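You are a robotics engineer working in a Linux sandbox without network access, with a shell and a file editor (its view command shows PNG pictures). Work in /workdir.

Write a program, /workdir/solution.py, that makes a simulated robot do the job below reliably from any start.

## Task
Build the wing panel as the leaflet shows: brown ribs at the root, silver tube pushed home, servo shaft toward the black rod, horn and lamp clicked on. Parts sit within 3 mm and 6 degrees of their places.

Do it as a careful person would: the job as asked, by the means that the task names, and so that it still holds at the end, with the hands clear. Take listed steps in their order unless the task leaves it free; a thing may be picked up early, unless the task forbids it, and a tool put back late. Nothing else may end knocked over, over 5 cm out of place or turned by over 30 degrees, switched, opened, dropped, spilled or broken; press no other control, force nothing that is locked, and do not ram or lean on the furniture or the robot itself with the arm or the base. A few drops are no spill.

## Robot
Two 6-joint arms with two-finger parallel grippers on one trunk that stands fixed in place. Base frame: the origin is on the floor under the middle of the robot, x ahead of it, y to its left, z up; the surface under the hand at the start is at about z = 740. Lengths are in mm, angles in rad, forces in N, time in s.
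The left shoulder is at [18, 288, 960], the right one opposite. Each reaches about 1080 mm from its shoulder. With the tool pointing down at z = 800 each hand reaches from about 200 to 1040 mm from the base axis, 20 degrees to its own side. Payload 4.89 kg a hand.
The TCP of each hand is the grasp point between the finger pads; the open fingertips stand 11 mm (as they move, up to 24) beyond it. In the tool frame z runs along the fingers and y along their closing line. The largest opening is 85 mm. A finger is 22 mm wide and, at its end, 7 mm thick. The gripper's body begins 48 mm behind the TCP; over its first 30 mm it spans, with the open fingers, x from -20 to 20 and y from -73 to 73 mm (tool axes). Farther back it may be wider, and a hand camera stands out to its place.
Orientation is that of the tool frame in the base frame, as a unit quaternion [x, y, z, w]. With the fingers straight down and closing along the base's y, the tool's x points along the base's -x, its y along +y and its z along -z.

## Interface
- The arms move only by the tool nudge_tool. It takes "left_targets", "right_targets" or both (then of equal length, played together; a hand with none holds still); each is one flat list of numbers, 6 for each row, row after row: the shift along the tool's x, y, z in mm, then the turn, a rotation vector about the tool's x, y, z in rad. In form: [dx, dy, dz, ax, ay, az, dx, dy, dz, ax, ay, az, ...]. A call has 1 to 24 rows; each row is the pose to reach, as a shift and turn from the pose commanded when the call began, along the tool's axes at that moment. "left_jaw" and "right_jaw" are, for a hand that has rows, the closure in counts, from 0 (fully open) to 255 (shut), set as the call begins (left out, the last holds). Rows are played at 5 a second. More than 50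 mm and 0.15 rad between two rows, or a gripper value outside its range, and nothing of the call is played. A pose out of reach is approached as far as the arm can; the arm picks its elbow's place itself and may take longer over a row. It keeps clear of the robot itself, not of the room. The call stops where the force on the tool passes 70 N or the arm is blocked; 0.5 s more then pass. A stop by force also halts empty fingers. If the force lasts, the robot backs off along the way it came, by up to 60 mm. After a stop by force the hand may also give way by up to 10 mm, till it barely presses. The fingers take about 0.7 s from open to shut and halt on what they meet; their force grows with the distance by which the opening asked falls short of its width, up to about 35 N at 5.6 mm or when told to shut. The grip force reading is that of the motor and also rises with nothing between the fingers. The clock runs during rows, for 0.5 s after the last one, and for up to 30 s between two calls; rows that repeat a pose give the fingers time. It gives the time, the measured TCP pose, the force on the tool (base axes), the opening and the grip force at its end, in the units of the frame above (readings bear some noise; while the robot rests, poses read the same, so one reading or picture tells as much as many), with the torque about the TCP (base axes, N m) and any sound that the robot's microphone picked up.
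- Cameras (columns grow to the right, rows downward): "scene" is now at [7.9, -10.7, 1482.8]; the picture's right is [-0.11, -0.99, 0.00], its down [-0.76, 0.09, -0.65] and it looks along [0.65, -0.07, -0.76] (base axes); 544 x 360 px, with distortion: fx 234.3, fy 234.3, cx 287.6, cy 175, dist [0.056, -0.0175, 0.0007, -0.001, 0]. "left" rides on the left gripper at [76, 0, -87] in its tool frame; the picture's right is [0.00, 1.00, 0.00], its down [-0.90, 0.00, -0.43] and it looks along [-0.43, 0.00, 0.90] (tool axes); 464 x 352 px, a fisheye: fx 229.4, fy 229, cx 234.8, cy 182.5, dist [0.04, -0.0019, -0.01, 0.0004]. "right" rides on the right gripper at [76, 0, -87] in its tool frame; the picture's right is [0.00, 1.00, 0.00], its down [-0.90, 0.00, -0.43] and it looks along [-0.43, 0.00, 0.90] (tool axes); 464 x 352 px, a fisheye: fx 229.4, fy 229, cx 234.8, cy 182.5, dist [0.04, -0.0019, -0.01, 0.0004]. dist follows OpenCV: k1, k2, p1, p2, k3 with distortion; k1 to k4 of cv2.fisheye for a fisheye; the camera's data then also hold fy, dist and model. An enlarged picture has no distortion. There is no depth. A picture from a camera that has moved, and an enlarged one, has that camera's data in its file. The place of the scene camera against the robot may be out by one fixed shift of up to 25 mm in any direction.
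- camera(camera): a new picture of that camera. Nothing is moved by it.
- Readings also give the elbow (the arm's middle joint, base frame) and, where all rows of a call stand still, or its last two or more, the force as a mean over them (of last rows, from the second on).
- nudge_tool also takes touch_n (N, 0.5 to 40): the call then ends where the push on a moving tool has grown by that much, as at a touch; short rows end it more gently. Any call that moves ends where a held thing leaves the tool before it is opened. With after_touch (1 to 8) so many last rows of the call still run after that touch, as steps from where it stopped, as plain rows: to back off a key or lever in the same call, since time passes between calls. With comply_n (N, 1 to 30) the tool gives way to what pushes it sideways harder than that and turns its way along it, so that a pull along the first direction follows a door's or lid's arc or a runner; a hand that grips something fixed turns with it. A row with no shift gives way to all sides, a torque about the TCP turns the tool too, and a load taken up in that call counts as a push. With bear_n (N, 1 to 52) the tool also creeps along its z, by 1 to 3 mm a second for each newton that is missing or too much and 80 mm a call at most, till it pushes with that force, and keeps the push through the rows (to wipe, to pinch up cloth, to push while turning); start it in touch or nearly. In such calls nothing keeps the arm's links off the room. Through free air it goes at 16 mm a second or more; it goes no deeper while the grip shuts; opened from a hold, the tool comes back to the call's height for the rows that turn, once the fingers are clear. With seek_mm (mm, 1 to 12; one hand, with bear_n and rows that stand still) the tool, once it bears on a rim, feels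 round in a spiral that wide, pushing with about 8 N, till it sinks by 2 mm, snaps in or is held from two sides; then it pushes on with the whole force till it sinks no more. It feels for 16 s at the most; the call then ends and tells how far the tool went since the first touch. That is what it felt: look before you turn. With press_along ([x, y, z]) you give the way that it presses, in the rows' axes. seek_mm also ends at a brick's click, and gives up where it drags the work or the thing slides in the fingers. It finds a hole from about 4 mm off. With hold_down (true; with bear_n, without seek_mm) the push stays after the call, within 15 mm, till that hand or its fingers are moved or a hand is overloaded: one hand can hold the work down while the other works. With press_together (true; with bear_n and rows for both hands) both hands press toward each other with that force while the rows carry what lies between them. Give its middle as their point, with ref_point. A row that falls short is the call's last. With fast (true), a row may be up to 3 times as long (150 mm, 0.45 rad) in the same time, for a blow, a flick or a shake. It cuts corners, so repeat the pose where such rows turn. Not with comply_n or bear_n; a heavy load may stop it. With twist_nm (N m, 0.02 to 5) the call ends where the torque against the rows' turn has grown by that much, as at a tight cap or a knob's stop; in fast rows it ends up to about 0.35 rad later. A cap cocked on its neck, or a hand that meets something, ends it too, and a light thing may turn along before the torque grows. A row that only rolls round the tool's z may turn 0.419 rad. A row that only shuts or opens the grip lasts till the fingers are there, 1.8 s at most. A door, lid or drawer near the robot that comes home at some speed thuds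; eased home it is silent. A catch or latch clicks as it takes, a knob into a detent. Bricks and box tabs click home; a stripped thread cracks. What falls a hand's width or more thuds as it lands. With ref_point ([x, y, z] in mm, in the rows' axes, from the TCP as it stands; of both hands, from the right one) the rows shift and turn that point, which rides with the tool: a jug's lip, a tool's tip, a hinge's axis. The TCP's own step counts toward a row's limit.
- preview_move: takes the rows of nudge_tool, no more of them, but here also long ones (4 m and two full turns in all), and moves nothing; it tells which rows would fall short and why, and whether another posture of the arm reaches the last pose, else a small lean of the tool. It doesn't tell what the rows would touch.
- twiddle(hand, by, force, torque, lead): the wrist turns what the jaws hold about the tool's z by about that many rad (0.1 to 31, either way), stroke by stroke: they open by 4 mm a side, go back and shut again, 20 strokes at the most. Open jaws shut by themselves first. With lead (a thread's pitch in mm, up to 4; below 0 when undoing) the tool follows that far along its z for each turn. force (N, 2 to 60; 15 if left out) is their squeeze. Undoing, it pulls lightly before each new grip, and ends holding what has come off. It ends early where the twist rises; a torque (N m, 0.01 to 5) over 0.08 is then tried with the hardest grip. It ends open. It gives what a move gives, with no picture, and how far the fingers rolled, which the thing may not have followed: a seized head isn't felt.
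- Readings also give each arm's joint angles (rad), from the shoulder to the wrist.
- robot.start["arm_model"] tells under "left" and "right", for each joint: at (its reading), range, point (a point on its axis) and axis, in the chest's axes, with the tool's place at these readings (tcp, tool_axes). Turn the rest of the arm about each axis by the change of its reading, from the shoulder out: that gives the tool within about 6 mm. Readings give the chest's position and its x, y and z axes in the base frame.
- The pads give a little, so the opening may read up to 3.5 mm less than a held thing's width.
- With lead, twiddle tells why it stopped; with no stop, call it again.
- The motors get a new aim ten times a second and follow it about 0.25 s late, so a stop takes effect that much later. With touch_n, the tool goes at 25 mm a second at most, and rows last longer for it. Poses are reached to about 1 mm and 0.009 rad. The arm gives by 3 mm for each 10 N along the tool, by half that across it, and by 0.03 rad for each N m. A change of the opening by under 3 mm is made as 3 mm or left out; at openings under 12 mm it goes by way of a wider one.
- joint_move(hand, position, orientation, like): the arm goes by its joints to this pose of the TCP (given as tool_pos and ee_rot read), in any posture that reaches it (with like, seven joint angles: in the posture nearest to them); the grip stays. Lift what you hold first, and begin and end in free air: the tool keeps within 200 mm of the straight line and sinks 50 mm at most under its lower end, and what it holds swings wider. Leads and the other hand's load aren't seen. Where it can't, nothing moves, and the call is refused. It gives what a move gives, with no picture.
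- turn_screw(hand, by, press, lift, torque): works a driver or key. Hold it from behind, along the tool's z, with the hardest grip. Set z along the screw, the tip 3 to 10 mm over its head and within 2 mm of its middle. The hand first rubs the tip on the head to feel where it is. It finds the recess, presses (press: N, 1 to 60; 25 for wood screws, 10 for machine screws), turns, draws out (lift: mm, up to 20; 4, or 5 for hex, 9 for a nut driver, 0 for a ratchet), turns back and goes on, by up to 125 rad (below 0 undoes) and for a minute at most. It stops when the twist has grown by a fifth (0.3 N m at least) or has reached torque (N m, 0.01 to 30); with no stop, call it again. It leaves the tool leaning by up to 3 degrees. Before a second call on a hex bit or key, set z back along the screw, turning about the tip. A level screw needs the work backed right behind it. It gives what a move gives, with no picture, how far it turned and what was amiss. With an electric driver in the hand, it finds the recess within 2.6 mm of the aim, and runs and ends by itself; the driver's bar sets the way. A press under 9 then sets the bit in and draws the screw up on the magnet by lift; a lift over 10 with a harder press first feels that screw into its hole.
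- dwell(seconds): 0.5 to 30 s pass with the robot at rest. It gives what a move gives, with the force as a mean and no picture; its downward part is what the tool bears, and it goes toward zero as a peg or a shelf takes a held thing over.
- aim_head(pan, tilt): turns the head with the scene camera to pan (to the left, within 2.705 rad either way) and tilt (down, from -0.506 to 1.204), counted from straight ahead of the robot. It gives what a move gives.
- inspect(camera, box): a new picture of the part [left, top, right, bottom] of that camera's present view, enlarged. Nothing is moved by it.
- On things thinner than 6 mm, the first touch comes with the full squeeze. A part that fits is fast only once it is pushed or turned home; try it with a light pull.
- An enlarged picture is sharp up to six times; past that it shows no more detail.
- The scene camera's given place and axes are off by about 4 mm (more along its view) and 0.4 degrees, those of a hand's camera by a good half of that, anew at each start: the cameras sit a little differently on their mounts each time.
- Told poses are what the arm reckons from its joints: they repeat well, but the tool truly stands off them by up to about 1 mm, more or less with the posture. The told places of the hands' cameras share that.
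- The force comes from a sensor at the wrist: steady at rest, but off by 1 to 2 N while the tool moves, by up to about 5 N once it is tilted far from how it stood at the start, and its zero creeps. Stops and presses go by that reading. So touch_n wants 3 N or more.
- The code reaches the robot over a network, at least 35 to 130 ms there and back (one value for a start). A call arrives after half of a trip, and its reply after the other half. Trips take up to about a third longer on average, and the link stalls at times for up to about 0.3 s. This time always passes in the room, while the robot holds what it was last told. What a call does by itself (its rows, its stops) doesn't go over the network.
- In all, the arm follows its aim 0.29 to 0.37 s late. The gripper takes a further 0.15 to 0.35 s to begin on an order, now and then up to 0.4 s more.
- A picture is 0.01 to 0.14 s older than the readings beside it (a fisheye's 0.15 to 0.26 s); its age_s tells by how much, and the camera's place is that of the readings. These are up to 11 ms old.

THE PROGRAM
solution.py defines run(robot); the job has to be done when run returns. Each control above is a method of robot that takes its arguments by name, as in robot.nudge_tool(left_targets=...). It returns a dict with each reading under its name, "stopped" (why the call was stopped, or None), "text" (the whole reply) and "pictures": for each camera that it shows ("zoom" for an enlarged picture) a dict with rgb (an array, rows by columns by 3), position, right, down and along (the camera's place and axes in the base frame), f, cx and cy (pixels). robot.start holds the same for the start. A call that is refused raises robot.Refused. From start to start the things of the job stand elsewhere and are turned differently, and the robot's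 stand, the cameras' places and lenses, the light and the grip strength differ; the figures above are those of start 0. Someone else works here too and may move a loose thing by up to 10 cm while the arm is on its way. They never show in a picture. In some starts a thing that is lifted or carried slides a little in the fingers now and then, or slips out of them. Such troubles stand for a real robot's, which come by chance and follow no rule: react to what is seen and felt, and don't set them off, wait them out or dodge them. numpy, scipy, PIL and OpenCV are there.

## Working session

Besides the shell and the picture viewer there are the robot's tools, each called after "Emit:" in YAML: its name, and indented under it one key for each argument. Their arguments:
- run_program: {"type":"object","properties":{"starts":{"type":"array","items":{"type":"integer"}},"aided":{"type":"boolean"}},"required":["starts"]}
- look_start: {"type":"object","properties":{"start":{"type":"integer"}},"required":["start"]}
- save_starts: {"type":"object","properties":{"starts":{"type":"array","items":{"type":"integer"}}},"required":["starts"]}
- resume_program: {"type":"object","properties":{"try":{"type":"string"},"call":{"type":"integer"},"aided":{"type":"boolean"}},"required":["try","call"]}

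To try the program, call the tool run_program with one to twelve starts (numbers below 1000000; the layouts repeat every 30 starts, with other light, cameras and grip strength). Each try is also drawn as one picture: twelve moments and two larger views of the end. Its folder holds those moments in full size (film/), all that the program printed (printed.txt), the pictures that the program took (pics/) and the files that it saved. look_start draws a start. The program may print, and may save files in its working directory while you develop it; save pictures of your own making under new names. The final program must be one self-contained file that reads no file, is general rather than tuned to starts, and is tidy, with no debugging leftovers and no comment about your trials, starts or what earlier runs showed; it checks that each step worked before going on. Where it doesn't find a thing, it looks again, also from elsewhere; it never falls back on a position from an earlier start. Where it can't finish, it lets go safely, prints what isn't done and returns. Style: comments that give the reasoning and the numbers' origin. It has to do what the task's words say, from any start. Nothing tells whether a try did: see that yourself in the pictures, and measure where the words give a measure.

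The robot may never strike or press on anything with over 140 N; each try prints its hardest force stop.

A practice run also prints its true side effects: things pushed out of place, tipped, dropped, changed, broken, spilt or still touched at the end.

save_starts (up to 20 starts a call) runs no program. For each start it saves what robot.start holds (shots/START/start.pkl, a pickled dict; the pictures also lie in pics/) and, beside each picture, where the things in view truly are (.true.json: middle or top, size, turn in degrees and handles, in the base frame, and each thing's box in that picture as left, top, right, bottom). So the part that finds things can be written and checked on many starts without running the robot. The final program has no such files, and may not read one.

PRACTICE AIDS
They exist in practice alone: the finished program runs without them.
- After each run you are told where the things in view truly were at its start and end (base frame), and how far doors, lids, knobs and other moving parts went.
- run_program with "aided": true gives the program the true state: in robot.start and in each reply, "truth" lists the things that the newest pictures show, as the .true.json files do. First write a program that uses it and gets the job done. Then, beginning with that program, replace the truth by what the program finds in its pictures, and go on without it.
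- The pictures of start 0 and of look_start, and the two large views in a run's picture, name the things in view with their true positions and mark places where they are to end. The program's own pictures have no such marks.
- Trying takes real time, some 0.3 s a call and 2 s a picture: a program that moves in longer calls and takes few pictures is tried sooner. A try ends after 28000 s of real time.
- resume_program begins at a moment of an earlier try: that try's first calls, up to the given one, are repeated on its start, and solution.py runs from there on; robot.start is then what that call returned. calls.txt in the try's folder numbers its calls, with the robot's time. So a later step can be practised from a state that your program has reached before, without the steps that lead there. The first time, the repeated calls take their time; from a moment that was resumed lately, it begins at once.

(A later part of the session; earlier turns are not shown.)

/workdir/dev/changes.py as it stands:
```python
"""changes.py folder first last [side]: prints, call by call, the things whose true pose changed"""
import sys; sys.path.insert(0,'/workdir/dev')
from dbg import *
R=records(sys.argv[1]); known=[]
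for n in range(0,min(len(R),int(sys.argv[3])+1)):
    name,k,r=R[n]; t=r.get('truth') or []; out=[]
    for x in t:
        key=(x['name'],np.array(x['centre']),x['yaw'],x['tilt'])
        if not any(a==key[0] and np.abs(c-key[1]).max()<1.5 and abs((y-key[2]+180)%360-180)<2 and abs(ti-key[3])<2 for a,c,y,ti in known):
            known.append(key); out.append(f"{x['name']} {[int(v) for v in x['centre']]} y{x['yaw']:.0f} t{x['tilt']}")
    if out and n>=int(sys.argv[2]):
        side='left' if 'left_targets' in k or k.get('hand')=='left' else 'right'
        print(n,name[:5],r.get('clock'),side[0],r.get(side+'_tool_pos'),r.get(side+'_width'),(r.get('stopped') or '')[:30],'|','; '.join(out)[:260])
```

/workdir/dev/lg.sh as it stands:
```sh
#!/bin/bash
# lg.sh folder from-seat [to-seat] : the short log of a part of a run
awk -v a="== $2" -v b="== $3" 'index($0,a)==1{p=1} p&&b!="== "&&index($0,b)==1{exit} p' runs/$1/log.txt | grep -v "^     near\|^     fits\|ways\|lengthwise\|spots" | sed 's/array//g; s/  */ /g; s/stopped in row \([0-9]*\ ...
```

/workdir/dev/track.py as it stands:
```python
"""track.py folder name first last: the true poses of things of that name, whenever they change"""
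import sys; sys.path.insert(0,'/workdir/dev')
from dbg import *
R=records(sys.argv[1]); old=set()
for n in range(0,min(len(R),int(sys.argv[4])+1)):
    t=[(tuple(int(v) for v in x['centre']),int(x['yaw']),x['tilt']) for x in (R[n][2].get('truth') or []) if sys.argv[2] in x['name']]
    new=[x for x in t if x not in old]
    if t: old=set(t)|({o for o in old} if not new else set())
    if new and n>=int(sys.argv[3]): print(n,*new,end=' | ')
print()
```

Emit:
run_program:
  starts: [0,1,2,3,4,5,6,7]
  aided: true

```text
start 0: the program ran to its end; ended at 822 s after 608 calls; force stops 0; side effects: none; picture: runs/042_start0/film.png
truly, at the start (base frame, mm): spruce spar middle [545.0, -56.0, 757.0], turned -89.0 degrees; spruce spar middle [579.0, -56.0, 757.0], turned -89.0 degrees; spruce spar middle [613.0, -55.0, 757.0], turned -89.0 degrees; plywood rib middle [756.0, -426.0, 759.0], turned -93.0 degrees; plywood rib middle [761.0, -336.0, 759.0], turned -93.0 degrees; plywood rib middle [752.0, -486.0, 759.0], turned -93.0 degrees; balsa rib middle [763.0, -306.0, 759.0], turned -93.0 degrees; balsa rib middle [758.0, -396.0, 759.0], turned -93.0 degrees; balsa rib middle [754.0, -456.0, 759.0], turned -93.0 degrees; balsa rib middle [759.0, -366.0, 759.0], turned -93.0 degrees; white wing tip middle [756.0, -569.0, 757.0], turned -76.0 degrees; carbon rod middle [676.0, 358.0, 757.0], turned -3.0 degrees; aluminium joiner tube middle [675.0, 322.0, 758.0], turned -3.0 degrees; trailing edge strip middle [678.0, 401.0, 756.0], turned -3.0 degrees; servo mount middle [988.0, 221.0, 747.0], turned 86.0 degrees; aileron servo middle [784.0, 216.0, 757.0], turned 16.0 degrees
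truly, at the end (base frame, mm): spruce spar middle [779.0, -49.0, 787.0], turned -90.0 degrees; spruce spar middle [718.0, -49.0, 795.0], turned -90.0 degrees; spruce spar middle [718.0, -48.0, 773.0], turned -90.0 degrees; plywood rib middle [743.0, 70.0, 784.0], turned -90.0 degrees; plywood rib middle [743.0, 115.0, 784.0], turned -90.0 degrees; plywood rib middle [743.0, 25.0, 784.0], turned -90.0 degrees; balsa rib middle [743.0, -20.0, 784.0], turned -90.0 degrees; balsa rib middle [744.0, -134.0, 784.0], turned -90.0 degrees; balsa rib middle [744.0, -174.0, 784.0], turned -90.0 degrees; balsa rib middle [743.0, -65.0, 784.0], turned -90.0 degrees; white wing tip middle [744.0, -221.0, 787.0], turned -90.0 degrees; carbon rod middle [673.0, -48.0, 788.0], turned -90.0 degrees; aluminium joiner tube middle [740.0, 75.0, 783.0], turned 90.0 degrees; trailing edge strip middle [841.0, -41.0, 772.0], turned -90.0 degrees; servo mount middle [749.0, -100.0, 793.0], turned -90.0 degrees; aileron servo middle [749.0, -101.0, 797.0], turned 0.0 degrees
rib 1: the brown rib slipped out of the fingers
The wing panel is built.
OFF: ['silver tube [-1.8, -0.5, -1.0]']

start 1: the program ran to its end; ended at 1003 s after 752 calls; force stops 0; side effects: none; picture: runs/042_start1/film.png
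truly, at the start (base frame, mm): spruce spar middle [491.0, 57.0, 757.0], turned -92.0 degrees; spruce spar middle [525.0, 55.0, 757.0], turned -92.0 degrees; spruce spar middle [559.0, 54.0, 757.0], turned -92.0 degrees; plywood rib middle [737.0, -354.0, 759.0], turned -88.0 degrees; plywood rib middle [734.0, -264.0, 759.0], turned -88.0 degrees; plywood rib middle [739.0, -414.0, 759.0], turned -88.0 degrees; balsa rib middle [733.0, -234.0, 759.0], turned -88.0 degrees; balsa rib middle [736.0, -324.0, 759.0], turned -88.0 degrees; balsa rib middle [738.0, -384.0, 759.0], turned -88.0 degrees; balsa rib middle [735.0, -294.0, 759.0], turned -88.0 degrees; white wing tip middle [538.0, -437.0, 757.0], turned -91.0 degrees; carbon rod middle [660.0, 439.0, 757.0], turned 4.0 degrees; aluminium joiner tube middle [663.0, 403.0, 758.0], turned 4.0 degrees; trailing edge strip middle [658.0, 482.0, 756.0], turned 4.0 degrees; servo mount middle [887.0, 371.0, 747.0], turned -126.0 degrees; aileron servo middle [587.0, 289.0, 757.0], turned -130.0 degrees
truly, at the end (base frame, mm): spruce spar middle [491.0, 57.0, 757.0], turned -92.0 degrees; spruce spar middle [529.0, -375.0, 743.0], turned -90.0 degrees; spruce spar middle [668.0, 52.0, 773.0], turned -90.0 degrees; plywood rib middle [700.0, 173.0, 789.0], turned -93.0 degrees; plywood rib middle [694.0, 218.0, 789.0], turned -93.0 degrees; plywood rib middle [693.0, 125.0, 784.0], turned -90.0 degrees; balsa rib middle [693.0, 80.0, 784.0], turned -90.0 degrees; balsa rib middle [693.0, -34.0, 784.0], turned -90.0 degrees; balsa rib middle [693.0, -75.0, 784.0], turned -90.0 degrees; balsa rib middle [693.0, 35.0, 784.0], turned -90.0 degrees; white wing tip middle [693.0, -122.0, 787.0], turned -90.0 degrees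; carbon rod middle [660.0, 439.0, 757.0], turned 4.0 degrees; aluminium joiner tube middle [663.0, 403.0, 758.0], turned 4.0 degrees; trailing edge strip middle [658.0, 482.0, 756.0], turned 4.0 degrees; servo mount middle [887.0, 371.0, 747.0], turned -126.0 degrees; aileron servo middle [587.0, 289.0, 757.0], turned -130.0 degrees
rib 2: the brown rib slipped out of the fingers
rib 4: the balsa rib slipped out of the fingers
rib 6: the balsa rib slipped out of the fingers
front top spar: the front top spar does not go home
front top spar: the front top spar does not go home
front top spar: the front top spar does not go home
FAILED front top spar 
given up
Not done: front top spar, rear top spar, trailing edge, black rod, silver tube, servo mount, servo, lamp, horn.
OFF: ['rib 1 [-0.1, 3.5, 5.3]', 'rib 2 [6.0, 3.5, 5.3]']

start 2: the program ran to its end; ended at 762 s after 569 calls; force stops 0; side effects: none; picture: runs/042_start2/film.png
truly, at the start (base frame, mm): spruce spar middle [494.0, -50.0, 757.0], turned -90.0 degrees; spruce spar middle [528.0, -50.0, 757.0], turned -90.0 degrees; spruce spar middle [562.0, -50.0, 757.0], turned -90.0 degrees; plywood rib middle [743.0, -448.0, 759.0], turned -84.0 degrees; plywood rib middle [733.0, -359.0, 759.0], turned -84.0 degrees; plywood rib middle [750.0, -508.0, 759.0], turned -84.0 degrees; balsa rib middle [730.0, -329.0, 759.0], turned -84.0 degrees; balsa rib middle [740.0, -418.0, 759.0], turned -84.0 degrees; balsa rib middle [747.0, -478.0, 759.0], turned -84.0 degrees; balsa rib middle [737.0, -389.0, 759.0], turned -84.0 degrees; white wing tip middle [549.0, -458.0, 757.0], turned -144.0 degrees; carbon rod middle [679.0, 343.0, 757.0], turned 0.0 degrees; aluminium joiner tube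 middle [679.0, 307.0, 758.0], turned 0.0 degrees; trailing edge strip middle [680.0, 386.0, 756.0], turned 0.0 degrees; servo mount middle [794.0, 193.0, 747.0], turned -23.0 degrees; aileron servo middle [657.0, 233.0, 757.0], turned 7.0 degrees
truly, at the end (base frame, mm): spruce spar middle [727.0, -49.0, 787.0], turned -90.0 degrees; spruce spar middle [667.0, -48.0, 795.0], turned -90.0 degrees; spruce spar middle [668.0, -48.0, 773.0], turned -90.0 degrees; plywood rib middle [692.0, 70.0, 784.0], turned -90.0 degrees; plywood rib middle [692.0, 115.0, 784.0], turned -90.0 degrees; plywood rib middle [692.0, 25.0, 784.0], turned -90.0 degrees; balsa rib middle [692.0, -20.0, 784.0], turned -90.0 degrees; balsa rib middle [692.0, -135.0, 784.0], turned -90.0 degrees; balsa rib middle [692.0, -175.0, 784.0], turned -90.0 degrees; balsa rib middle [692.0, -65.0, 784.0], turned -90.0 degrees; white wing tip middle [693.0, -221.0, 787.0], turned -90.0 degrees; carbon rod middle [622.0, -48.0, 788.0], turned -90.0 degrees; aluminium joiner tube middle [689.0, 76.0, 783.0], turned 90.0 degrees; trailing edge strip middle [791.0, -41.0, 772.0], turned -90.0 degrees; servo mount middle [697.0, -100.0, 793.0], turned -90.0 degrees; aileron servo middle [697.0, -100.0, 797.0], turned 0.0 degrees
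The wing panel is built.
OFF: ['rib 7 [-1.5, -1.2, -0.8]', 'rear top spar [-1.0, -1.7, -1.0]', 'trailing edge [0.5, -0.5, -1.9]']

start 3: the program ran to its end; ended at 797 s after 585 calls; force stops 0; side effects: none; picture: runs/042_start3/film.png
truly, at the start (base frame, mm): spruce spar middle [494.0, 50.0, 757.0], turned -90.0 degrees; spruce spar middle [528.0, 50.0, 757.0], turned -90.0 degrees; spruce spar middle [562.0, 50.0, 757.0], turned -90.0 degrees; plywood rib middle [729.0, -324.0, 759.0], turned -99.0 degrees; plywood rib middle [744.0, -235.0, 759.0], turned -99.0 degrees; plywood rib middle [720.0, -383.0, 759.0], turned -99.0 degrees; balsa rib middle [749.0, -205.0, 759.0], turned -99.0 degrees; balsa rib middle [734.0, -294.0, 759.0], turned -99.0 degrees; balsa rib middle [724.0, -353.0, 759.0], turned -99.0 degrees; balsa rib middle [739.0, -265.0, 759.0], turned -99.0 degrees; white wing tip middle [555.0, -314.0, 757.0], turned 37.0 degrees; carbon rod middle [657.0, 462.0, 757.0], turned 19.0 degrees; aluminium joiner tube middle [669.0, 429.0, 758.0], turned 19.0 degrees; trailing edge strip middle [643.0, 503.0, 756.0], turned 19.0 degrees; servo mount middle [771.0, 295.0, 747.0], turned -117.0 degrees; aileron servo middle [609.0, 281.0, 757.0], turned -113.0 degrees
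truly, at the end (base frame, mm): spruce spar middle [728.0, 51.0, 787.0], turned -90.0 degrees; spruce spar middle [668.0, 51.0, 795.0], turned -90.0 degrees; spruce spar middle [668.0, 52.0, 773.0], turned -90.0 degrees; plywood rib middle [693.0, 170.0, 784.0], turned -90.0 degrees; plywood rib middle [693.0, 215.0, 784.0], turned -90.0 degrees; plywood rib middle [693.0, 125.0, 784.0], turned -90.0 degrees; balsa rib middle [693.0, 80.0, 784.0], turned -90.0 degrees; balsa rib middle [693.0, -35.0, 784.0], turned -90.0 degrees; balsa rib middle [693.0, -74.0, 784.0], turned -90.0 degrees; balsa rib middle [693.0, 36.0, 784.0], turned -90.0 degrees; white wing tip middle [693.0, -121.0, 787.0], turned -90.0 degrees; carbon rod middle [622.0, 52.0, 788.0], turned -90.0 degrees; aluminium joiner tube middle [690.0, 177.0, 783.0], turned 90.0 degrees; trailing edge strip middle [791.0, 59.0, 772.0], turned -90.0 degrees; servo mount middle [698.0, 0.0, 793.0], turned -90.0 degrees; aileron servo middle [699.0, 0.0, 797.0], turned 0.0 degrees
The wing panel is built.
OFF: ['silver tube [0.3, 1.7, -1.3]']

start 4: the program ran to its end; ended at 912 s after 699 calls; force stops 0; side effects: none; picture: runs/042_start4/film.png
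truly, at the start (base frame, mm): spruce spar middle [426.0, 34.0, 757.0], turned -90.0 degrees; spruce spar middle [460.0, 34.0, 757.0], turned -90.0 degrees; spruce spar middle [494.0, 34.0, 757.0], turned -90.0 degrees; plywood rib middle [706.0, -386.0, 759.0], turned -103.0 degrees; plywood rib middle [726.0, -298.0, 759.0], turned -103.0 degrees; plywood rib middle [693.0, -444.0, 759.0], turned -103.0 degrees; balsa rib middle [733.0, -268.0, 759.0], turned -103.0 degrees; balsa rib middle [713.0, -356.0, 759.0], turned -103.0 degrees; balsa rib middle [700.0, -415.0, 759.0], turned -103.0 degrees; balsa rib middle [719.0, -327.0, 759.0], turned -103.0 degrees; white wing tip middle [504.0, -421.0, 757.0], turned -119.0 degrees; carbon rod middle [641.0, 372.0, 757.0], turned -5.0 degrees; aluminium joiner tube middle [638.0, 337.0, 758.0], turned -5.0 degrees; trailing edge strip middle [645.0, 415.0, 756.0], turned -5.0 degrees; servo mount middle [793.0, 264.0, 747.0], turned 152.0 degrees; aileron servo middle [617.0, 222.0, 757.0], turned -52.0 degrees
truly, at the end (base frame, mm): spruce spar middle [678.0, 1.0, 787.0], turned -90.0 degrees; spruce spar middle [618.0, 1.0, 795.0], turned -90.0 degrees; spruce spar middle [618.0, 2.0, 773.0], turned -90.0 degrees; plywood rib middle [643.0, 120.0, 784.0], turned -90.0 degrees; plywood rib middle [643.0, 165.0, 784.0], turned -90.0 degrees; plywood rib middle [643.0, 75.0, 784.0], turned -90.0 degrees; balsa rib middle [643.0, 30.0, 784.0], turned -90.0 degrees; balsa rib middle [644.0, -85.0, 784.0], turned -90.0 degrees; balsa rib middle [644.0, -125.0, 784.0], turned -90.0 degrees; balsa rib middle [643.0, -15.0, 784.0], turned -90.0 degrees; white wing tip middle [644.0, -171.0, 787.0], turned -90.0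 degrees; carbon rod middle [572.0, 1.0, 788.0], turned -90.0 degrees; aluminium joiner tube middle [640.0, 125.0, 783.0], turned 90.0 degrees; trailing edge strip middle [742.0, 8.0, 772.0], turned -90.0 degrees; servo mount middle [649.0, -51.0, 793.0], turned -90.0 degrees; aileron servo middle [649.0, -51.0, 797.0], turned 1.0 degrees
rib 7: the rib 7 does not go home
horn: the fingers did not close on the horn
The wing panel is built.
OFF: ['rib 6 [2.1, 0.1, 1.3]', 'rib 7 [2.1, 0.1, 1.3]', 'wing tip [2.2, 1.1, 1.2]', 'trailing edge [2.4, 0.3, 0.1]', 'servo mount [1.4, -0.9, 1.4]', 'servo [1.4, -0.9, 1.7]']

start 5: the program ran to its end; ended at 801 s after 569 calls; force stops 0; side effects: none; picture: runs/042_start5/film.png
truly, at the start (base frame, mm): spruce spar middle [487.0, 120.0, 757.0], turned -90.0 degrees; spruce spar middle [521.0, 120.0, 757.0], turned -90.0 degrees; spruce spar middle [555.0, 119.0, 757.0], turned -90.0 degrees; plywood rib middle [740.0, -319.0, 759.0], turned -66.0 degrees; plywood rib middle [703.0, -237.0, 759.0], turned -66.0 degrees; plywood rib middle [765.0, -373.0, 759.0], turned -66.0 degrees; balsa rib middle [691.0, -209.0, 759.0], turned -66.0 degrees; balsa rib middle [728.0, -291.0, 759.0], turned -66.0 degrees; balsa rib middle [753.0, -346.0, 759.0], turned -66.0 degrees; balsa rib middle [716.0, -264.0, 759.0], turned -66.0 degrees; white wing tip middle [539.0, -311.0, 757.0], turned 5.0 degrees; carbon rod middle [753.0, 447.0, 757.0], turned 4.0 degrees; aluminium joiner tube middle [756.0, 411.0, 758.0], turned 4.0 degrees; trailing edge strip middle [751.0, 490.0, 756.0], turned 4.0 degrees; servo mount middle [840.0, 352.0, 747.0], turned -113.0 degrees; aileron servo middle [556.0, 358.0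, 757.0], turned 26.0 degrees
truly, at the end (base frame, mm): spruce spar middle [728.0, 102.0, 787.0], turned -90.0 degrees; spruce spar middle [668.0, 101.0, 795.0], turned -90.0 degrees; spruce spar middle [668.0, 102.0, 773.0], turned -90.0 degrees; plywood rib middle [694.0, 220.0, 784.0], turned -90.0 degrees; plywood rib middle [694.0, 265.0, 784.0], turned -90.0 degrees; plywood rib middle [694.0, 175.0, 784.0], turned -90.0 degrees; balsa rib middle [694.0, 130.0, 784.0], turned -90.0 degrees; balsa rib middle [693.0, 15.0, 784.0], turned -90.0 degrees; balsa rib middle [693.0, -25.0, 784.0], turned -90.0 degrees; balsa rib middle [693.0, 85.0, 784.0], turned -90.0 degrees; white wing tip middle [693.0, -72.0, 787.0], turned -90.0 degrees; carbon rod middle [623.0, 101.0, 788.0], turned -90.0 degrees; aluminium joiner tube middle [691.0, 225.0, 783.0], turned 90.0 degrees; trailing edge strip middle [791.0, 109.0, 772.0], turned -90.0 degrees; servo mount middle [699.0, 50.0, 793.0], turned -90.0 degrees; aileron servo middle [699.0, 49.0, 797.0], turned 0.0 degrees
The wing panel is built.
OFF: ['trailing edge [0.4, 1.8, -0.8]']

start 6: the program ran to its end; ended at 821 s after 613 calls; force stops 0; side effects: none; picture: runs/042_start6/film.png
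truly, at the start (base frame, mm): spruce spar middle [427.0, 116.0, 757.0], turned -89.0 degrees; spruce spar middle [461.0, 116.0, 757.0], turned -89.0 degrees; spruce spar middle [495.0, 117.0, 757.0], turned -89.0 degrees; plywood rib middle [670.0, -275.0, 759.0], turned -90.0 degrees; plywood rib middle [670.0, -185.0, 759.0], turned -90.0 degrees; plywood rib middle [670.0, -335.0, 759.0], turned -90.0 degrees; balsa rib middle [670.0, -155.0, 759.0], turned -90.0 degrees; balsa rib middle [670.0, -245.0, 759.0], turned -90.0 degrees; balsa rib middle [670.0, -305.0, 759.0], turned -90.0 degrees; balsa rib middle [670.0, -215.0, 759.0], turned -90.0 degrees; white wing tip middle [513.0, -250.0, 757.0], turned 148.0 degrees; carbon rod middle [649.0, 517.0, 757.0], turned -5.0 degrees; aluminium joiner tube middle [646.0, 481.0, 758.0], turned -5.0 degrees; trailing edge strip middle [653.0, 560.0, 756.0], turned -5.0 degrees; servo mount middle [662.0, 422.0, 747.0], turned 70.0 degrees; aileron servo middle [585.0, 361.0, 757.0], turned 81.0 degrees
truly, at the end (base frame, mm): spruce spar middle [678.0, 101.0, 787.0], turned -90.0 degrees; spruce spar middle [618.0, 100.0, 795.0], turned -90.0 degrees; spruce spar middle [618.0, 102.0, 773.0], turned -90.0 degrees; plywood rib middle [642.0, 220.0, 784.0], turned -90.0 degrees; plywood rib middle [642.0, 265.0, 784.0], turned -90.0 degrees; plywood rib middle [643.0, 175.0, 784.0], turned -90.0 degrees; balsa rib middle [643.0, 130.0, 784.0], turned -90.0 degrees; balsa rib middle [643.0, 15.0, 784.0], turned -90.0 degrees; balsa rib middle [643.0, -25.0, 784.0], turned -90.0 degrees; balsa rib middle [643.0, 85.0, 784.0], turned -90.0 degrees; white wing tip middle [643.0, -72.0, 787.0], turned -90.0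 degrees; carbon rod middle [572.0, 101.0, 788.0], turned -90.0 degrees; aluminium joiner tube middle [639.0, 226.0, 783.0], turned 90.0 degrees; trailing edge strip middle [741.0, 107.0, 772.0], turned -90.0 degrees; servo mount middle [649.0, 50.0, 793.0], turned -90.0 degrees; aileron servo middle [649.0, 50.0, 797.0], turned 0.0 degrees
lamp: the fingers did not close on the lamp
The wing panel is built.
OFF: ['trailing edge [-0.0, -0.9, -1.9]', 'silver tube [-1.7, 1.0, -1.9]']

start 7: the program ran to its end; ended at 779 s after 573 calls; force stops 0; side effects: none; picture: runs/042_start7/film.png
truly, at the start (base frame, mm): spruce spar middle [490.0, -26.0, 757.0], turned -95.0 degrees; spruce spar middle [523.0, -28.0, 757.0], turned -95.0 degrees; spruce spar middle [557.0, -31.0, 757.0], turned -95.0 degrees; plywood rib middle [832.0, -376.0, 759.0], turned -91.0 degrees; plywood rib middle [834.0, -286.0, 759.0], turned -91.0 degrees; plywood rib middle [831.0, -436.0, 759.0], turned -91.0 degrees; balsa rib middle [834.0, -256.0, 759.0], turned -91.0 degrees; balsa rib middle [833.0, -346.0, 759.0], turned -91.0 degrees; balsa rib middle [832.0, -406.0, 759.0], turned -91.0 degrees; balsa rib middle [833.0, -316.0, 759.0], turned -91.0 degrees; white wing tip middle [634.0, -368.0, 757.0], turned 144.0 degrees; carbon rod middle [705.0, 423.0, 757.0], turned 4.0 degrees; aluminium joiner tube middle [708.0, 388.0, 758.0], turned 4.0 degrees; trailing edge strip middle [703.0, 467.0, 756.0], turned 4.0 degrees; servo mount middle [754.0, 276.0, 747.0], turned -30.0 degrees; aileron servo middle [666.0, 252.0, 757.0], turned -19.0 degrees
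truly, at the end (base frame, mm): spruce spar middle [728.0, 1.0, 787.0], turned -90.0 degrees; spruce spar middle [668.0, 2.0, 795.0], turned -90.0 degrees; spruce spar middle [668.0, 2.0, 773.0], turned -90.0 degrees; plywood rib middle [693.0, 120.0, 784.0], turned -90.0 degrees; plywood rib middle [693.0, 165.0, 784.0], turned -90.0 degrees; plywood rib middle [692.0, 75.0, 784.0], turned -90.0 degrees; balsa rib middle [693.0, 30.0, 784.0], turned -90.0 degrees; balsa rib middle [693.0, -85.0, 784.0], turned -90.0 degrees; balsa rib middle [693.0, -124.0, 784.0], turned -90.0 degrees; balsa rib middle [693.0, -15.0, 784.0], turned -90.0 degrees; white wing tip middle [694.0, -171.0, 787.0], turned -90.0 degrees; carbon rod middle [622.0, 1.0, 788.0], turned -90.0 degrees; aluminium joiner tube middle [689.0, 126.0, 783.0], turned 90.0 degrees; trailing edge strip middle [792.0, 8.0, 772.0], turned -90.0 degrees; servo mount middle [698.0, -50.0, 793.0], turned -90.0 degrees; aileron servo middle [699.0, -50.0, 797.0], turned 0.0 degrees
The wing panel is built.
OFF: ['trailing edge [0.7, -0.6, -1.9]', 'silver tube [-1.5, 0.7, -1.7]']
```

```bash
cd /workdir; dev/lg.sh 042_start1 "rib 1" "rear top" | grep -v "sight\|   held" | cut -c1-140 | head -90
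```

```text
== rib 1 call 76 t 120.8
 grasp right [0. 0. 19.] dir [0. 0. -1.] w 4.0 lean 0.0 roll -0.0 cost 0.0 call 83
 closed 3.9 miss [0.08 -0.14 -0.28 0.08 -0.16 -0.01] force [0.2, -0.1, 0.7]
 held [-0.06 -0.38 0.29 0.05 0.21 0.11] 0.59 call 94
 feel [0. 0.] [0.07 0.1 -0.25 0.23 0.14 -0.29] [-0.5, 0.1, 1.5] stop
 placed [0.13 0.14 0.09 0.02 0.06 -0.21] 0.62
== rib 2 call 101 t 153.7
 grasp right [0. 0. 19.] dir [0. 0. -1.] w 4.0 lean 0.0 roll 0.13 cost 0.0 call 108
 closed 3.9 miss [-0.01 -0.39 -0.39 -0.01 -0.04 -0.01] force [0.1, 0.0, 0.8]
 DROP at [68.25 -569.44 29.98 -0.05 -0.07 1.8] width 0.0 call 112
rib 2: the brown rib slipped out of the fingers
 discover [56. -582. 15.] 0.48 (([68.91, -569.36, 20.23]), ([1. , 0.03, 0.]), ([-0., -0., 1.])) call 131
 grasp right [0. 0. 19.] dir [0. 0. -1.] w 4.0 lean 0.0 roll 0.13 cost 0.0 call 138
 closed 3.9 miss [-0.23 0.24 -0. -0.18 -0.02 0.05] force [-0.2, 0.1, 0.5]
 held [0.17 -0.21 0.13 0.06 0.07 0.05] 0.55 call 148
 feel [0. 0.] [0.08 -0.02 0.51 -0.1 0.09 0.22] [-0.8, 0.3, 1.8] stop
 placed [-0.02 0.11 0.07 0.07 0.03 0.21] 0.58
== rib 3 call 155 t 234.5
 grasp right [0. 0. 19.] dir [0. 0. -1.] w 4.0 lean 0.0 roll 0.22 cost 0.0 call 162
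 closed 3.9 miss [-0.2 0.19 -0.11 0.05 -0.06 -0.] force [-0.1, -0.3, 0.7]
 held [-0.17 -0.48 0.15 0.05 0.12 0.13] 0.53 call 172
 feel [0. 0.] [-0.08 0.04 0.19 0.23 0.07 0.19] [-0.3, 0.0, 1.9] stop
 placed [-0.07 0.07 0.06 0.07 0.02 0.17] 0.57
== rib 4 call 179 t 267.1
 grasp right [0. 0. 19.] dir [0. 0. -1.] w 4.0 lean 0.0 roll -0.05 cost 0.0 call 186
 closed 3.9 miss [-0.2 -0. 0.03 -0.03 -0.22 0.13] force [-0.3, -0.1, 0.5]
 DROP at [64.66 -449.03 31.28 0.18 -0.13 1.65] width 0.0 call 190
rib 4: the balsa rib slipped out of the fingers
 discover [55. -454. 15.] 0.67 (([65.82, -452.82, 19.52]), ([1. , 0.03, 0.]), ([0.01, -0.29, 0.96])) call 209
 grasp right [0. 0. 19.] dir [0. 0. -1.] w 4.0 lean 0.3 roll 0.07 cost 1.2 call 216
 closed 3.9 miss [0.33 0.13 0.04 -0.06 -0.07 -0.07] force [-1.3, -1.0, 0.0]
 held [-0.03 -0.26 -0.07 -0.02 -0.05 -0.02] 0.64 call 226
 feel [0. 0.] [0.07 0.23 3.23 0.17 -0.09 0.17] [0.4, 0.5, 0.7] stop
 held [0.09 -0.05 -0.08 -0.05 -0.07 -0.03] 0.63 call 232
 feel [0. 0.] [-0.14 0.1 2.98 0.11 0.07 0.13] [0.2, -0.2, 1.5] stop
 feel [1. 0.] [0.62 0.3 2.08 0.11 0.3 0.13] [0.8, 0.5, 1.3] stop
 feel [-1. 0.] [-0.68 -0.2 2.28 0.11 0.3 0.13] [1.2, 0.4, 1.2] stop
 feel [0. 1.] [-0.28 0.13 2.28 0. 0.3 0.01] [0.5, -0.4, 1.5] stop
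 feel [0. -1.] [-0.28 -0.5 2.28 0.11 0.3 0.01] [0.4, 1.0, 1.5] stop
 feel [2. 0.] [0.82 -0.07 2.28 0. 0.3 0.13] [-3.8, -0.8, 2.0] stop
 feel [-2. 0.] [-0.77 -0.13 2.48 0.23 -0.05 0.01] [3.1, 0.8, 1.1] stop
 placed [-0.55 -0.25 0.08 0.04 0.04 0.06] 0.71
== rib 5 call 251 t 368.4
 grasp right [0. 0. 19.] dir [0. 0. -1.] w 4.0 lean 0.0 roll 0.04 cost 0.0 call 258
 closed 3.9 miss [0.41 0.35 -0.18 -0.05 -0.24 0.09] force [0.0, 0.0, 1.0]
 held [0.41 -0.07 -0.07 0.11 -0.08 0.18] 0.65 call 268
 feel [0. 0.] [0.26 0.36 0.9 0.18 -0.07 0.09] [0.4, -0.3, 2.1] stop
 placed [0.22 0.06 0.07 0.11 -0.02 -0.] 0.69
== rib 6 call 275 t 399.1
 grasp right [0. 0. 19.] dir [0. 0. -1.] w 4.0 lean 0.0 roll 0.09 cost 0.0 call 282
 closed 3.9 miss [-0.01 -0.35 0.06 -0.18 -0.01 -0.28] force [0.0, -0.6, 0.9]
 DROP at [67.2 -539.62 31.54 0.3 -0.1 1.96] width 0.0 call 286
rib 6: the balsa rib slipped out of the fingers
 discover [57. -542. 15.] 0.65 (([68.3 , -540.55, 18.89]), ([1. , 0.03, 0.]), ([-0., 0., 1.])) call 305
 grasp right [0. 0. 19.] dir [0. 0. -1.] w 4.0 lean 0.0 roll 0.09 cost 0.0 call 312
 closed 3.9 miss [-0.16 0.07 0.09 -0.19 0.31 0.29] force [0.1, 0.2, 0.8]
 held [-0.54 -0.47 0.02 -0. 0.03 0.17] 0.64 call 322
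 feel [0. 0.] [0.12 -0.16 0.31 0.18 -0.05 0.09] [-0.2, 0.5, 0.9] stop
 placed [-0.05 -0.03 0.08 -0.03 0.04 0.02] 0.7
== rib 7 call 329 t 478.6
 grasp right [0. 0. 19.] dir [0. 0. -1.] w 4.0 lean 0.0 roll 0.18 cost 0.0 call 336
 closed 3.9 miss [-0.08 0.4 0.15 0.05 -0.08 -0.12] force [0.3, 0.7, 0.3]
 held [0.14 -0.2 0.01 0.02 -0.01 0.12] 0.7 call 346
 feel [0. 0.] [0.13 0.02 1.04 0.2 -0.15 0.19] [0.0, 0.4, 0.8] stop
 placed [-0.06 -0.31 0.08 -0.03 0.07 0.05] 0.72
== wing tip call 353 t 508.4
 discover [-139. -751. 15.] 0.45 (([-130.68, -748.87, 18.04]), ([0.97, 0.25, 0.]), ([-0., -0., 1.])) call 375
 grasp right [0. 0. 17.] dir [0. 0. -1.] w 22.0 lean 0.0 roll 0.77 cost 0.4 call 382
 closed 22.1 miss [-0.04 -0.42 0.04 -0.07 0.24 0.15] force [0.0, 0.7, 0.4]
 held [2.94 0.35 -5.17 0. -0.17 -0.15] 0.39 call 392
 held [-0.23 0.16 -0.04 -0.02 0.03 -0.05] 0.36 call 395
 feel [0. 0.] [0.16 -0.03 3.35 -0.17 0.19 0.09] [0.0, 0.1, 1.6] stop
 held [-0.06 -0.2 -0.03 0.01 0.03 -0.14] 0.36 call 401
 feel [0. 0.] [0.29 -0.49 2.61 -0.17 0.22 -0.06] [0.8, -0.1, 1.8] stop
 feel [1. 0.] [1.42 -0.51 0.11 -0.05 0.34 0.05] [0.6, -0.2, 3.6] stop
 placed [0.35 0.34 0.11 -0.05 0.08 0.03] 0.5
== front top spar call 410 t 575.1
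 grasp left [6.5 0. 3.] dir [0. 0. -1.] w 10.0 lean 0.0 roll -1.18 cost 0.1 call 423
 closed 9.9 miss [-0.23 0.14 0.32 -0.14 -0.06 -0.03] force [-1.0, -0.2, 0.9]
 held [0.61 -0.88 0.14 0.01 0.27 -0.25] 0.71 call 434
 held [-0.24 0.02 -0.13 -0.01 0.01 -0.03] 0.72 call 437
 feel [0. 0.] [0.29 0.24 8.84 -0.07 -0.1 -0.01] [-0.6, -0.4, 1.9] stop
 held [0.06 -0.06 0.09 -0.01 -2.43 0.04] 0.72 call 443
 held [0.14 -0.03 -0.07 -0.01 -0.15 -0.14] 0.72 call 446
 feel [0. 0.] [-0.4 0.07 8.33 0.07 -0.08 -0.1] [-0.5, -0.5, 2.1] stop
 feel [1. 0.] [-0.4 -0.83 8.33 0.07 -0.08 -0.1] [-1.0, -0.3, 2.8] stop
 feel [-1. 0.] [-0.5 1.05 8.53 0.07 -0.08 0.06] [-0.3, -0.6, 2.2] stop
 feel [0. 1.] [0.9 -0.13 8.23 0.07 -0.08 -0.1] [-0.7, -0.3, 2.7] stop
 feel [0. -1.] [-0.86 -0.23 8.45 0.07 0.08 -0.1] [-1.2, 0.1, 1.2] stop
 feel [2. 0.] [-0.06 -1.61 8.15 0.06 0.08 -0.26] [-1.6, -0.5, 1.7] stop
```

```bash
cd /workdir; python dev/track.py runs/042_start1 "plywood rib" 100 760 | cut -c1-3000
```

```text
142 ((737, -354, 784), -88, 0) | 143 ((737, -354, 799), -88, 0) | 145 ((692, 170, 806), -90, 0) | 146 ((692, 170, 800), -90, 0) | 149 ((693, 170, 796), -90, 0) | 150 ((693, 170, 784), -90, 0) | 166 ((738, -414, 784), -88, 0) | 167 ((738, -414, 799), -88, 0) | 169 ((693, 125, 806), -90, 0) | 170 ((693, 125, 800), -90, 0) | 173 ((693, 125, 796), -90, 0) | 174 ((693, 125, 784), -90, 0) | 405 ((697, 168, 804), -91, 20) ((697, 213, 808), -91, 23) ((697, 123, 801), -90, 17) | 406 ((693, 173, 789), -92, 5) ((694, 218, 789), -93, 5) ((692, 125, 784), -90, 0) | 435 ((693, 173, 790), -92, 4) | 436 ((693, 173, 790), -92, 5) | 438 ((693, 173, 789), -92, 5) | 439 ((693, 173, 789), -93, 5) | 440 ((693, 173, 790), -93, 5) | 444 ((693, 173, 789), -93, 5) | 449 ((694, 173, 789), -93, 5) | 450 ((693, 125, 784), -90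, 0) | 451 ((693, 173, 789), -93, 5) | 453 ((694, 173, 789), -93, 5) | 455 ((694, 172, 789), -93, 6) | 456 ((695, 172, 789), -93, 5) | 457 ((696, 173, 789), -93, 5) | 459 ((695, 173, 790), -93, 4) | 460 ((694, 173, 789), -93, 5) | 468 ((694, 174, 789), -93, 5) | 469 ((694, 173, 789), -93, 5) | 471 ((695, 173, 789), -93, 5) | 473 ((694, 173, 789), -93, 5) | 474 ((695, 173, 789), -93, 5) | 476 ((695, 172, 789), -93, 6) | 477 ((695, 172, 789), -93, 5) | 478 ((696, 173, 789), -93, 5) | 479 ((697, 173, 790), -93, 5) | 480 ((695, 173, 790), -93, 4) | 481 ((695, 173, 789), -93, 5) | 535 ((694, 173, 790), -93, 4) ((695, 218, 789), -93, 5) | 538 ((694, 173, 789), -93, 5) | 548 ((695, 173, 789), -93, 5) | 553 ((695, 174, 789), -93, 5) | 555 ((695, 173, 789), -94, 5) | 556 ((696, 173, 789), -93, 5) | 557 ((697, 173, 789), -93, 5) | 560 ((697, 173, 789), -94, 5) | 561 ((697, 173, 789), -93, 5) | 568 ((697, 173, 789), -94, 5) | 569 ((697, 173, 789), -93, 5) | 571 ((698, 172, 789), -93, 5) | 572 ((697, 172, 789), -93, 5) | 574 ((697, 173, 789), -93, 5) | 576 ((697, 172, 789), -93, 6) | 577 ((698, 172, 789), -92, 6) | 578 ((699, 172, 789), -92, 5) | 580 ((696, 172, 790), -93, 5) | 581 ((696, 172, 789), -93, 6) | 582 ((696, 173, 789), -92, 5) | 632 ((694, 218, 789), -93, 5) | 635 ((696, 173, 789), -93, 5) | 636 ((697, 173, 789), -93, 5) | 646 ((698, 172, 789), -93, 5) | 649 ((698, 173, 789), -93, 5) | 651 ((699, 173, 789), -93, 5) | 652 ((699, 172, 789), -93, 6) | 654 ((700, 173, 789), -93, 5) | 655 ((700, 173, 789), -93, 4) | 656 ((698, 173, 789), -93, 5) | 667 ((699, 173, 789), -93, 5) | 673 ((699, 172, 789), -93, 6) | 675 ((700, 172, 789), -93, 5) | 679 ((700, 173, 789), -93, 5) | 
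```

```bash
cd /workdir; sed -n 1,68p dev/src/20_models.py; python dev/changes.py runs/042_start1 55 75 | cut -c1-200;  python dev/changes.py runs/042_start1 383 410 | cut -c1-330; grep -A8 "== lower spar" runs/042_start1/log.txt | tail -3; grep "butt" runs/042*/log.txt | cut -c1-120;  awk '/== lower/{p=1} /== rib 1/{p=0} p&&/placed/' runs/042*/log.txt
```

```text
# ------------------------------------------------------------------------------------------------ models
# All sizes were measured on close pictures of the kit; the places come from the leaflet's view from above.
# A part's frame has x along its length, y across it (the way the fingers close) and z up.

TABLE = 740.0                                   # height of the table in the base frame
SLOTS = (0, -45, -90, -135, -180, -250, -290)   # y of the rib slots, from the root
TIP_SLOT = -337
SADDLES = (-22, -158, -310)                     # y of the spar saddles and of the trailing edge's rests
BED = 30.0                                      # height of the combs, saddles and rests


def jig_solids():
    def post(middle, inner, outer, foot, top):
        side = math.copysign(1, inner)
        return [(middle + inner, foot), (middle + outer, foot), (middle + outer, top),
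                (middle + inner + 1.4 * side, top), (middle + inner, top - 2.6)]

    solids = [box((-66, 144), (-372, 35), (0, 11.1)), prism_x(post(0, 12, 18, 11.1, 37.3), (-8, 8))]
    for xs in ((-26, -14), (74, 86)):
        solids.append(box(xs, (-354.3, 16), (11.1, BED)))
        for side in (1, -1):
            solids += [prism_x(post(y, 2.3 * side, 8.4 * side, BED, 39.4), xs) for y in SLOTS]
            solids.append(prism_x(post(TIP_SLOT, 11.35 * side, 17.3 * side, BED, 39.4), xs))
    for y in SADDLES:
        ys = (y - 6, y + 6)
        solids += [box((-12, 12), ys, (11.1, BED)), box((108, 142), ys, (11.1, BED)),
                   prism_y(post(0, 135.3, 142, BED, 36.3), ys)]
        solids += [prism_y(post(0, 5.25 * side, 12 * side, BED, 36), ys) for side in (1, -1)]
    return solids


# The aerofoil of ribs and tip as (distance from the nose, height), and its notches as (from, to, floor).
FOIL_TOP = ((0, 9.2), (1.8, 13), (5, 16.6), (9.4, 19.4), (18.5, 22.9), (25, 25), (40, 27.3), (53.5, 28),
            (66.5, 28), (80, 27), (95, 25), (113.4, 21.3), (126.5, 18.7), (170, 6.4))
FOIL_BOTTOM = ((0, 9.2), (1.8, 5.7), (6, 3.2), (14, 1.2), (25, 0.3), (40, 0), (170, 0))
NOTCHES = ((10.7, 17.3, 15.2), (54.7, 65.3, 22), (114.7, 125.3, 14.3))
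CHAMFER = 1.2


def foil_slice(start, end, floor=None, roof=None):
    """The outline of the aerofoil between two distances from the nose, with x from mid-chord."""
    stops = sorted({start, end, *(c for c, _ in FOIL_TOP + FOIL_BOTTOM if start < c < end)})
    lower = [(c - 85, np.interp(c, *zip(*FOIL_BOTTOM)) if roof is None else roof) for c in stops]
    if floor is not None:
        return lower + [(start - 85, floor), (end - 85, floor)]
    inner = (start + CHAMFER * (start > 0), end - CHAMFER * (end < 170))
    tops = [*inner, *(c for c in stops if inner[0] < c < inner[1])]
    return (lower + [(c - 85, np.interp(c, *zip(*FOIL_TOP))) for c in tops]
            + [(c - 85, np.interp(c, *zip(*FOIL_TOP)) - 2) for c in (start, end) if 0 < c < 170])


def foil_solids(ys):
    bounds = [0, *(c for notch in NOTCHES for c in notch[:2]), 170]
    outlines = [foil_slice(start, end) for start, end in zip(bounds[::2], bounds[1::2])]
    # The main spar's notch has a twin from below, for the lower spar.
    outlines += [foil_slice(*notch, roof=6.2 if notch is NOTCHES[1] else None) for notch in NOTCHES]
    return [prism_y(outline, ys) for outline in outlines]


def tip_solids():
    whole = np.array(foil_slice(0, 170))
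    outer = np.vstack([prism_y(whole, (-3.2,)), prism_y(whole * (1, 0.86), (-11,))])
    return foil_solids((-3.2, 11)) + [outer, lathe(((7.3, 22), (7.3, 28.1)), -0.8, 2),
                                      lathe(((1.9, 28.1), (1.9, 32.5), (1.1, 34.2)), -0.8, 2, 12)]


55 nudge 95.4 r [560.3, 105.3, 802.0] 9.9  | spruce spar [559, 54, 782] y-92 t0
56 nudge 96.6 r [560.1, 105.1, 818.5] 9.9  | spruce spar [559, 54, 799] y-92 t0
58 nudge 98.9 r [617.0, 103.4, 828.6] 9.9  | spruce spar [617, 52, 809] y-90 t0
59 nudge 100.3 r [667.0, 102.8, 828.9] 9.9  | spruce spar [668, 52, 809] y-90 t0
60 nudge 101.5 r [667.4, 103.3, 822.4] 9.9  | spruce spar [668, 52, 803] y-90 t0
63 nudge 103.6 r [667.4, 102.1, 807.4] 9.9  | spruce spar [668, 51, 787] y-90 t0
66 nudge 105.7 r [667.5, 102.4, 803.3] 9.9  | spruce spar [668, 51, 783] y-90 t0
67 nudge 108.6 r [667.2, 102.4, 792.9] 9.9 stopped in row 11 (right hand) | spruce spar [668, 51, 773] y-90 t0
386 nudge 548.2 r [537.9, -533.7, 799.9] 22.1  | white wing tip [538, -534, 782] y-75 t0
387 nudge 549.4 r [538.2, -533.7, 817.7] 22.1  | white wing tip [538, -534, 800] y-75 t0
389 nudge 553.3 r [692.8, -121.6, 825.9] 21.2  | white wing tip [693, -123, 806] y-90 t8
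390 nudge 554.4 r [692.9, -121.3, 820.3] 21.2  | white wing tip [694, -123, 801] y-90 t8
393 nudge 556.3 r [689.6, -121.6, 825.7] 21.2  | white wing tip [690, -123, 806] y-90 t8
396 nudge 558.2 r [689.9, -121.6, 821.6] 21.2  | white wing tip [690, -123, 802] y-90 t8
397 nudge 560.8 r [690.1, -121.8, 812.7] 21.2 stopped in row 10 (right hand) | white wing tip [691, -123, 793] y-90 t8
405 nudge 571.1 r [691.6, -122.6, 809.5] 21.2 stopped in row 5 (right hand): | spruce spar [669, 51, 790] y-90 t13; plywood rib [697, 168, 804] y-91 t20; plywood rib [697, 213, 808] y-91 t23; plywood rib [697, 123, 801] y-90 t17; balsa rib [696, 78, 797] y-90 t14; balsa rib [695, -36, 789] y-90 t8; balsa rib [694, -76, 787] y-90
406 nudge 572.7 r [692.4, -122.3, 808.7] 32.0  | plywood rib [693, 173, 789] y-92 t5; plywood rib [694, 218, 789] y-93 t5; white wing tip [693, -121, 787] y-90 t0
   closed 9.9 miss [ 0.14 -0.2   0.   -0.13 -0.22 -0.05] force [0.4, 0.4, 1.0]
     near 0.52 [-0.13 -0.28 -0.12 -0.    0.    0.  ] far 0.52 [-0.13 -0.28 -0.12 -0.    0.   -0.  ]
     near 0.57 [-0.37  0.02  0.29  0.   -0.   -0.  ] far 0.57 [-0.41  0.03  0.33  0.   -0.   -0.  ]
runs/042_start0/log.txt:   butt [-1.22 -0.52  0.51  0.08  0.08 -0.04] [-0.3, -1.3, 0.9] stopped in row 8 (left hand): th
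runs/042_start1/log.txt:   butt [ 0.79  0.35  0.28 -0.07  0.11 -0.05] [0.2, -0.8, 0.5] stopped in row 7 (right hand): th
runs/042_start2/log.txt:   butt [-0.55 -0.24  0.04  0.07  0.03  0.22] [0.0, -0.8, 0.2] stopped in row 6 (left hand): the
runs/042_start3/log.txt:   butt [ 0.27  0.   -0.1  -0.1   0.03  0.  ] [-0.1, -0.7, -0.2] stopped in row 5 (right hand): 
runs/042_start4/log.txt:   butt [ 0.75 -0.47  0.2  -0.11  0.2   0.03] [0.0, 0.3, 0.2] stopped in row 7 (right hand): the
runs/042_start5/log.txt:   butt [ 0.55 -0.18  0.14 -0.13 -0.07 -0.16] [-0.6, -1.0, 0.1] stopped in row 6 (right hand): t
runs/042_start6/log.txt:   butt [0.72 0.12 0.22 0.02 0.15 0.02] [-0.1, 0.4, -0.9] stopped in row 5 (right hand): the for
runs/042_start7/log.txt:   butt [-0.59 -0.28  0.31 -0.11 -0.17  0.01] [0.0, -1.4, -0.7] stopped in row 7 (left hand): th
   placed [ 0.51  0.26  0.18 -0.   -0.02 -0.02] 0.63
   placed [ 0.74  0.26  0.12 -0.01 -0.03  0.01] 0.7
   placed [ 0.78  0.35  0.11 -0.01  0.03 -0.01] 0.65
   placed [ 0.73  0.1   0.1  -0.01  0.05  0.08] 0.67
   placed [ 0.75 -0.14  0.07 -0.   -0.04  0.05] 0.67
   placed [ 0.68  0.07  0.1  -0.   -0.04 -0.03] 0.68
   placed [ 0.74  0.28  0.09 -0.    0.03  0.03] 0.66
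   placed [ 0.75  0.29  0.16 -0.    0.02  0.  ] 0.67
```

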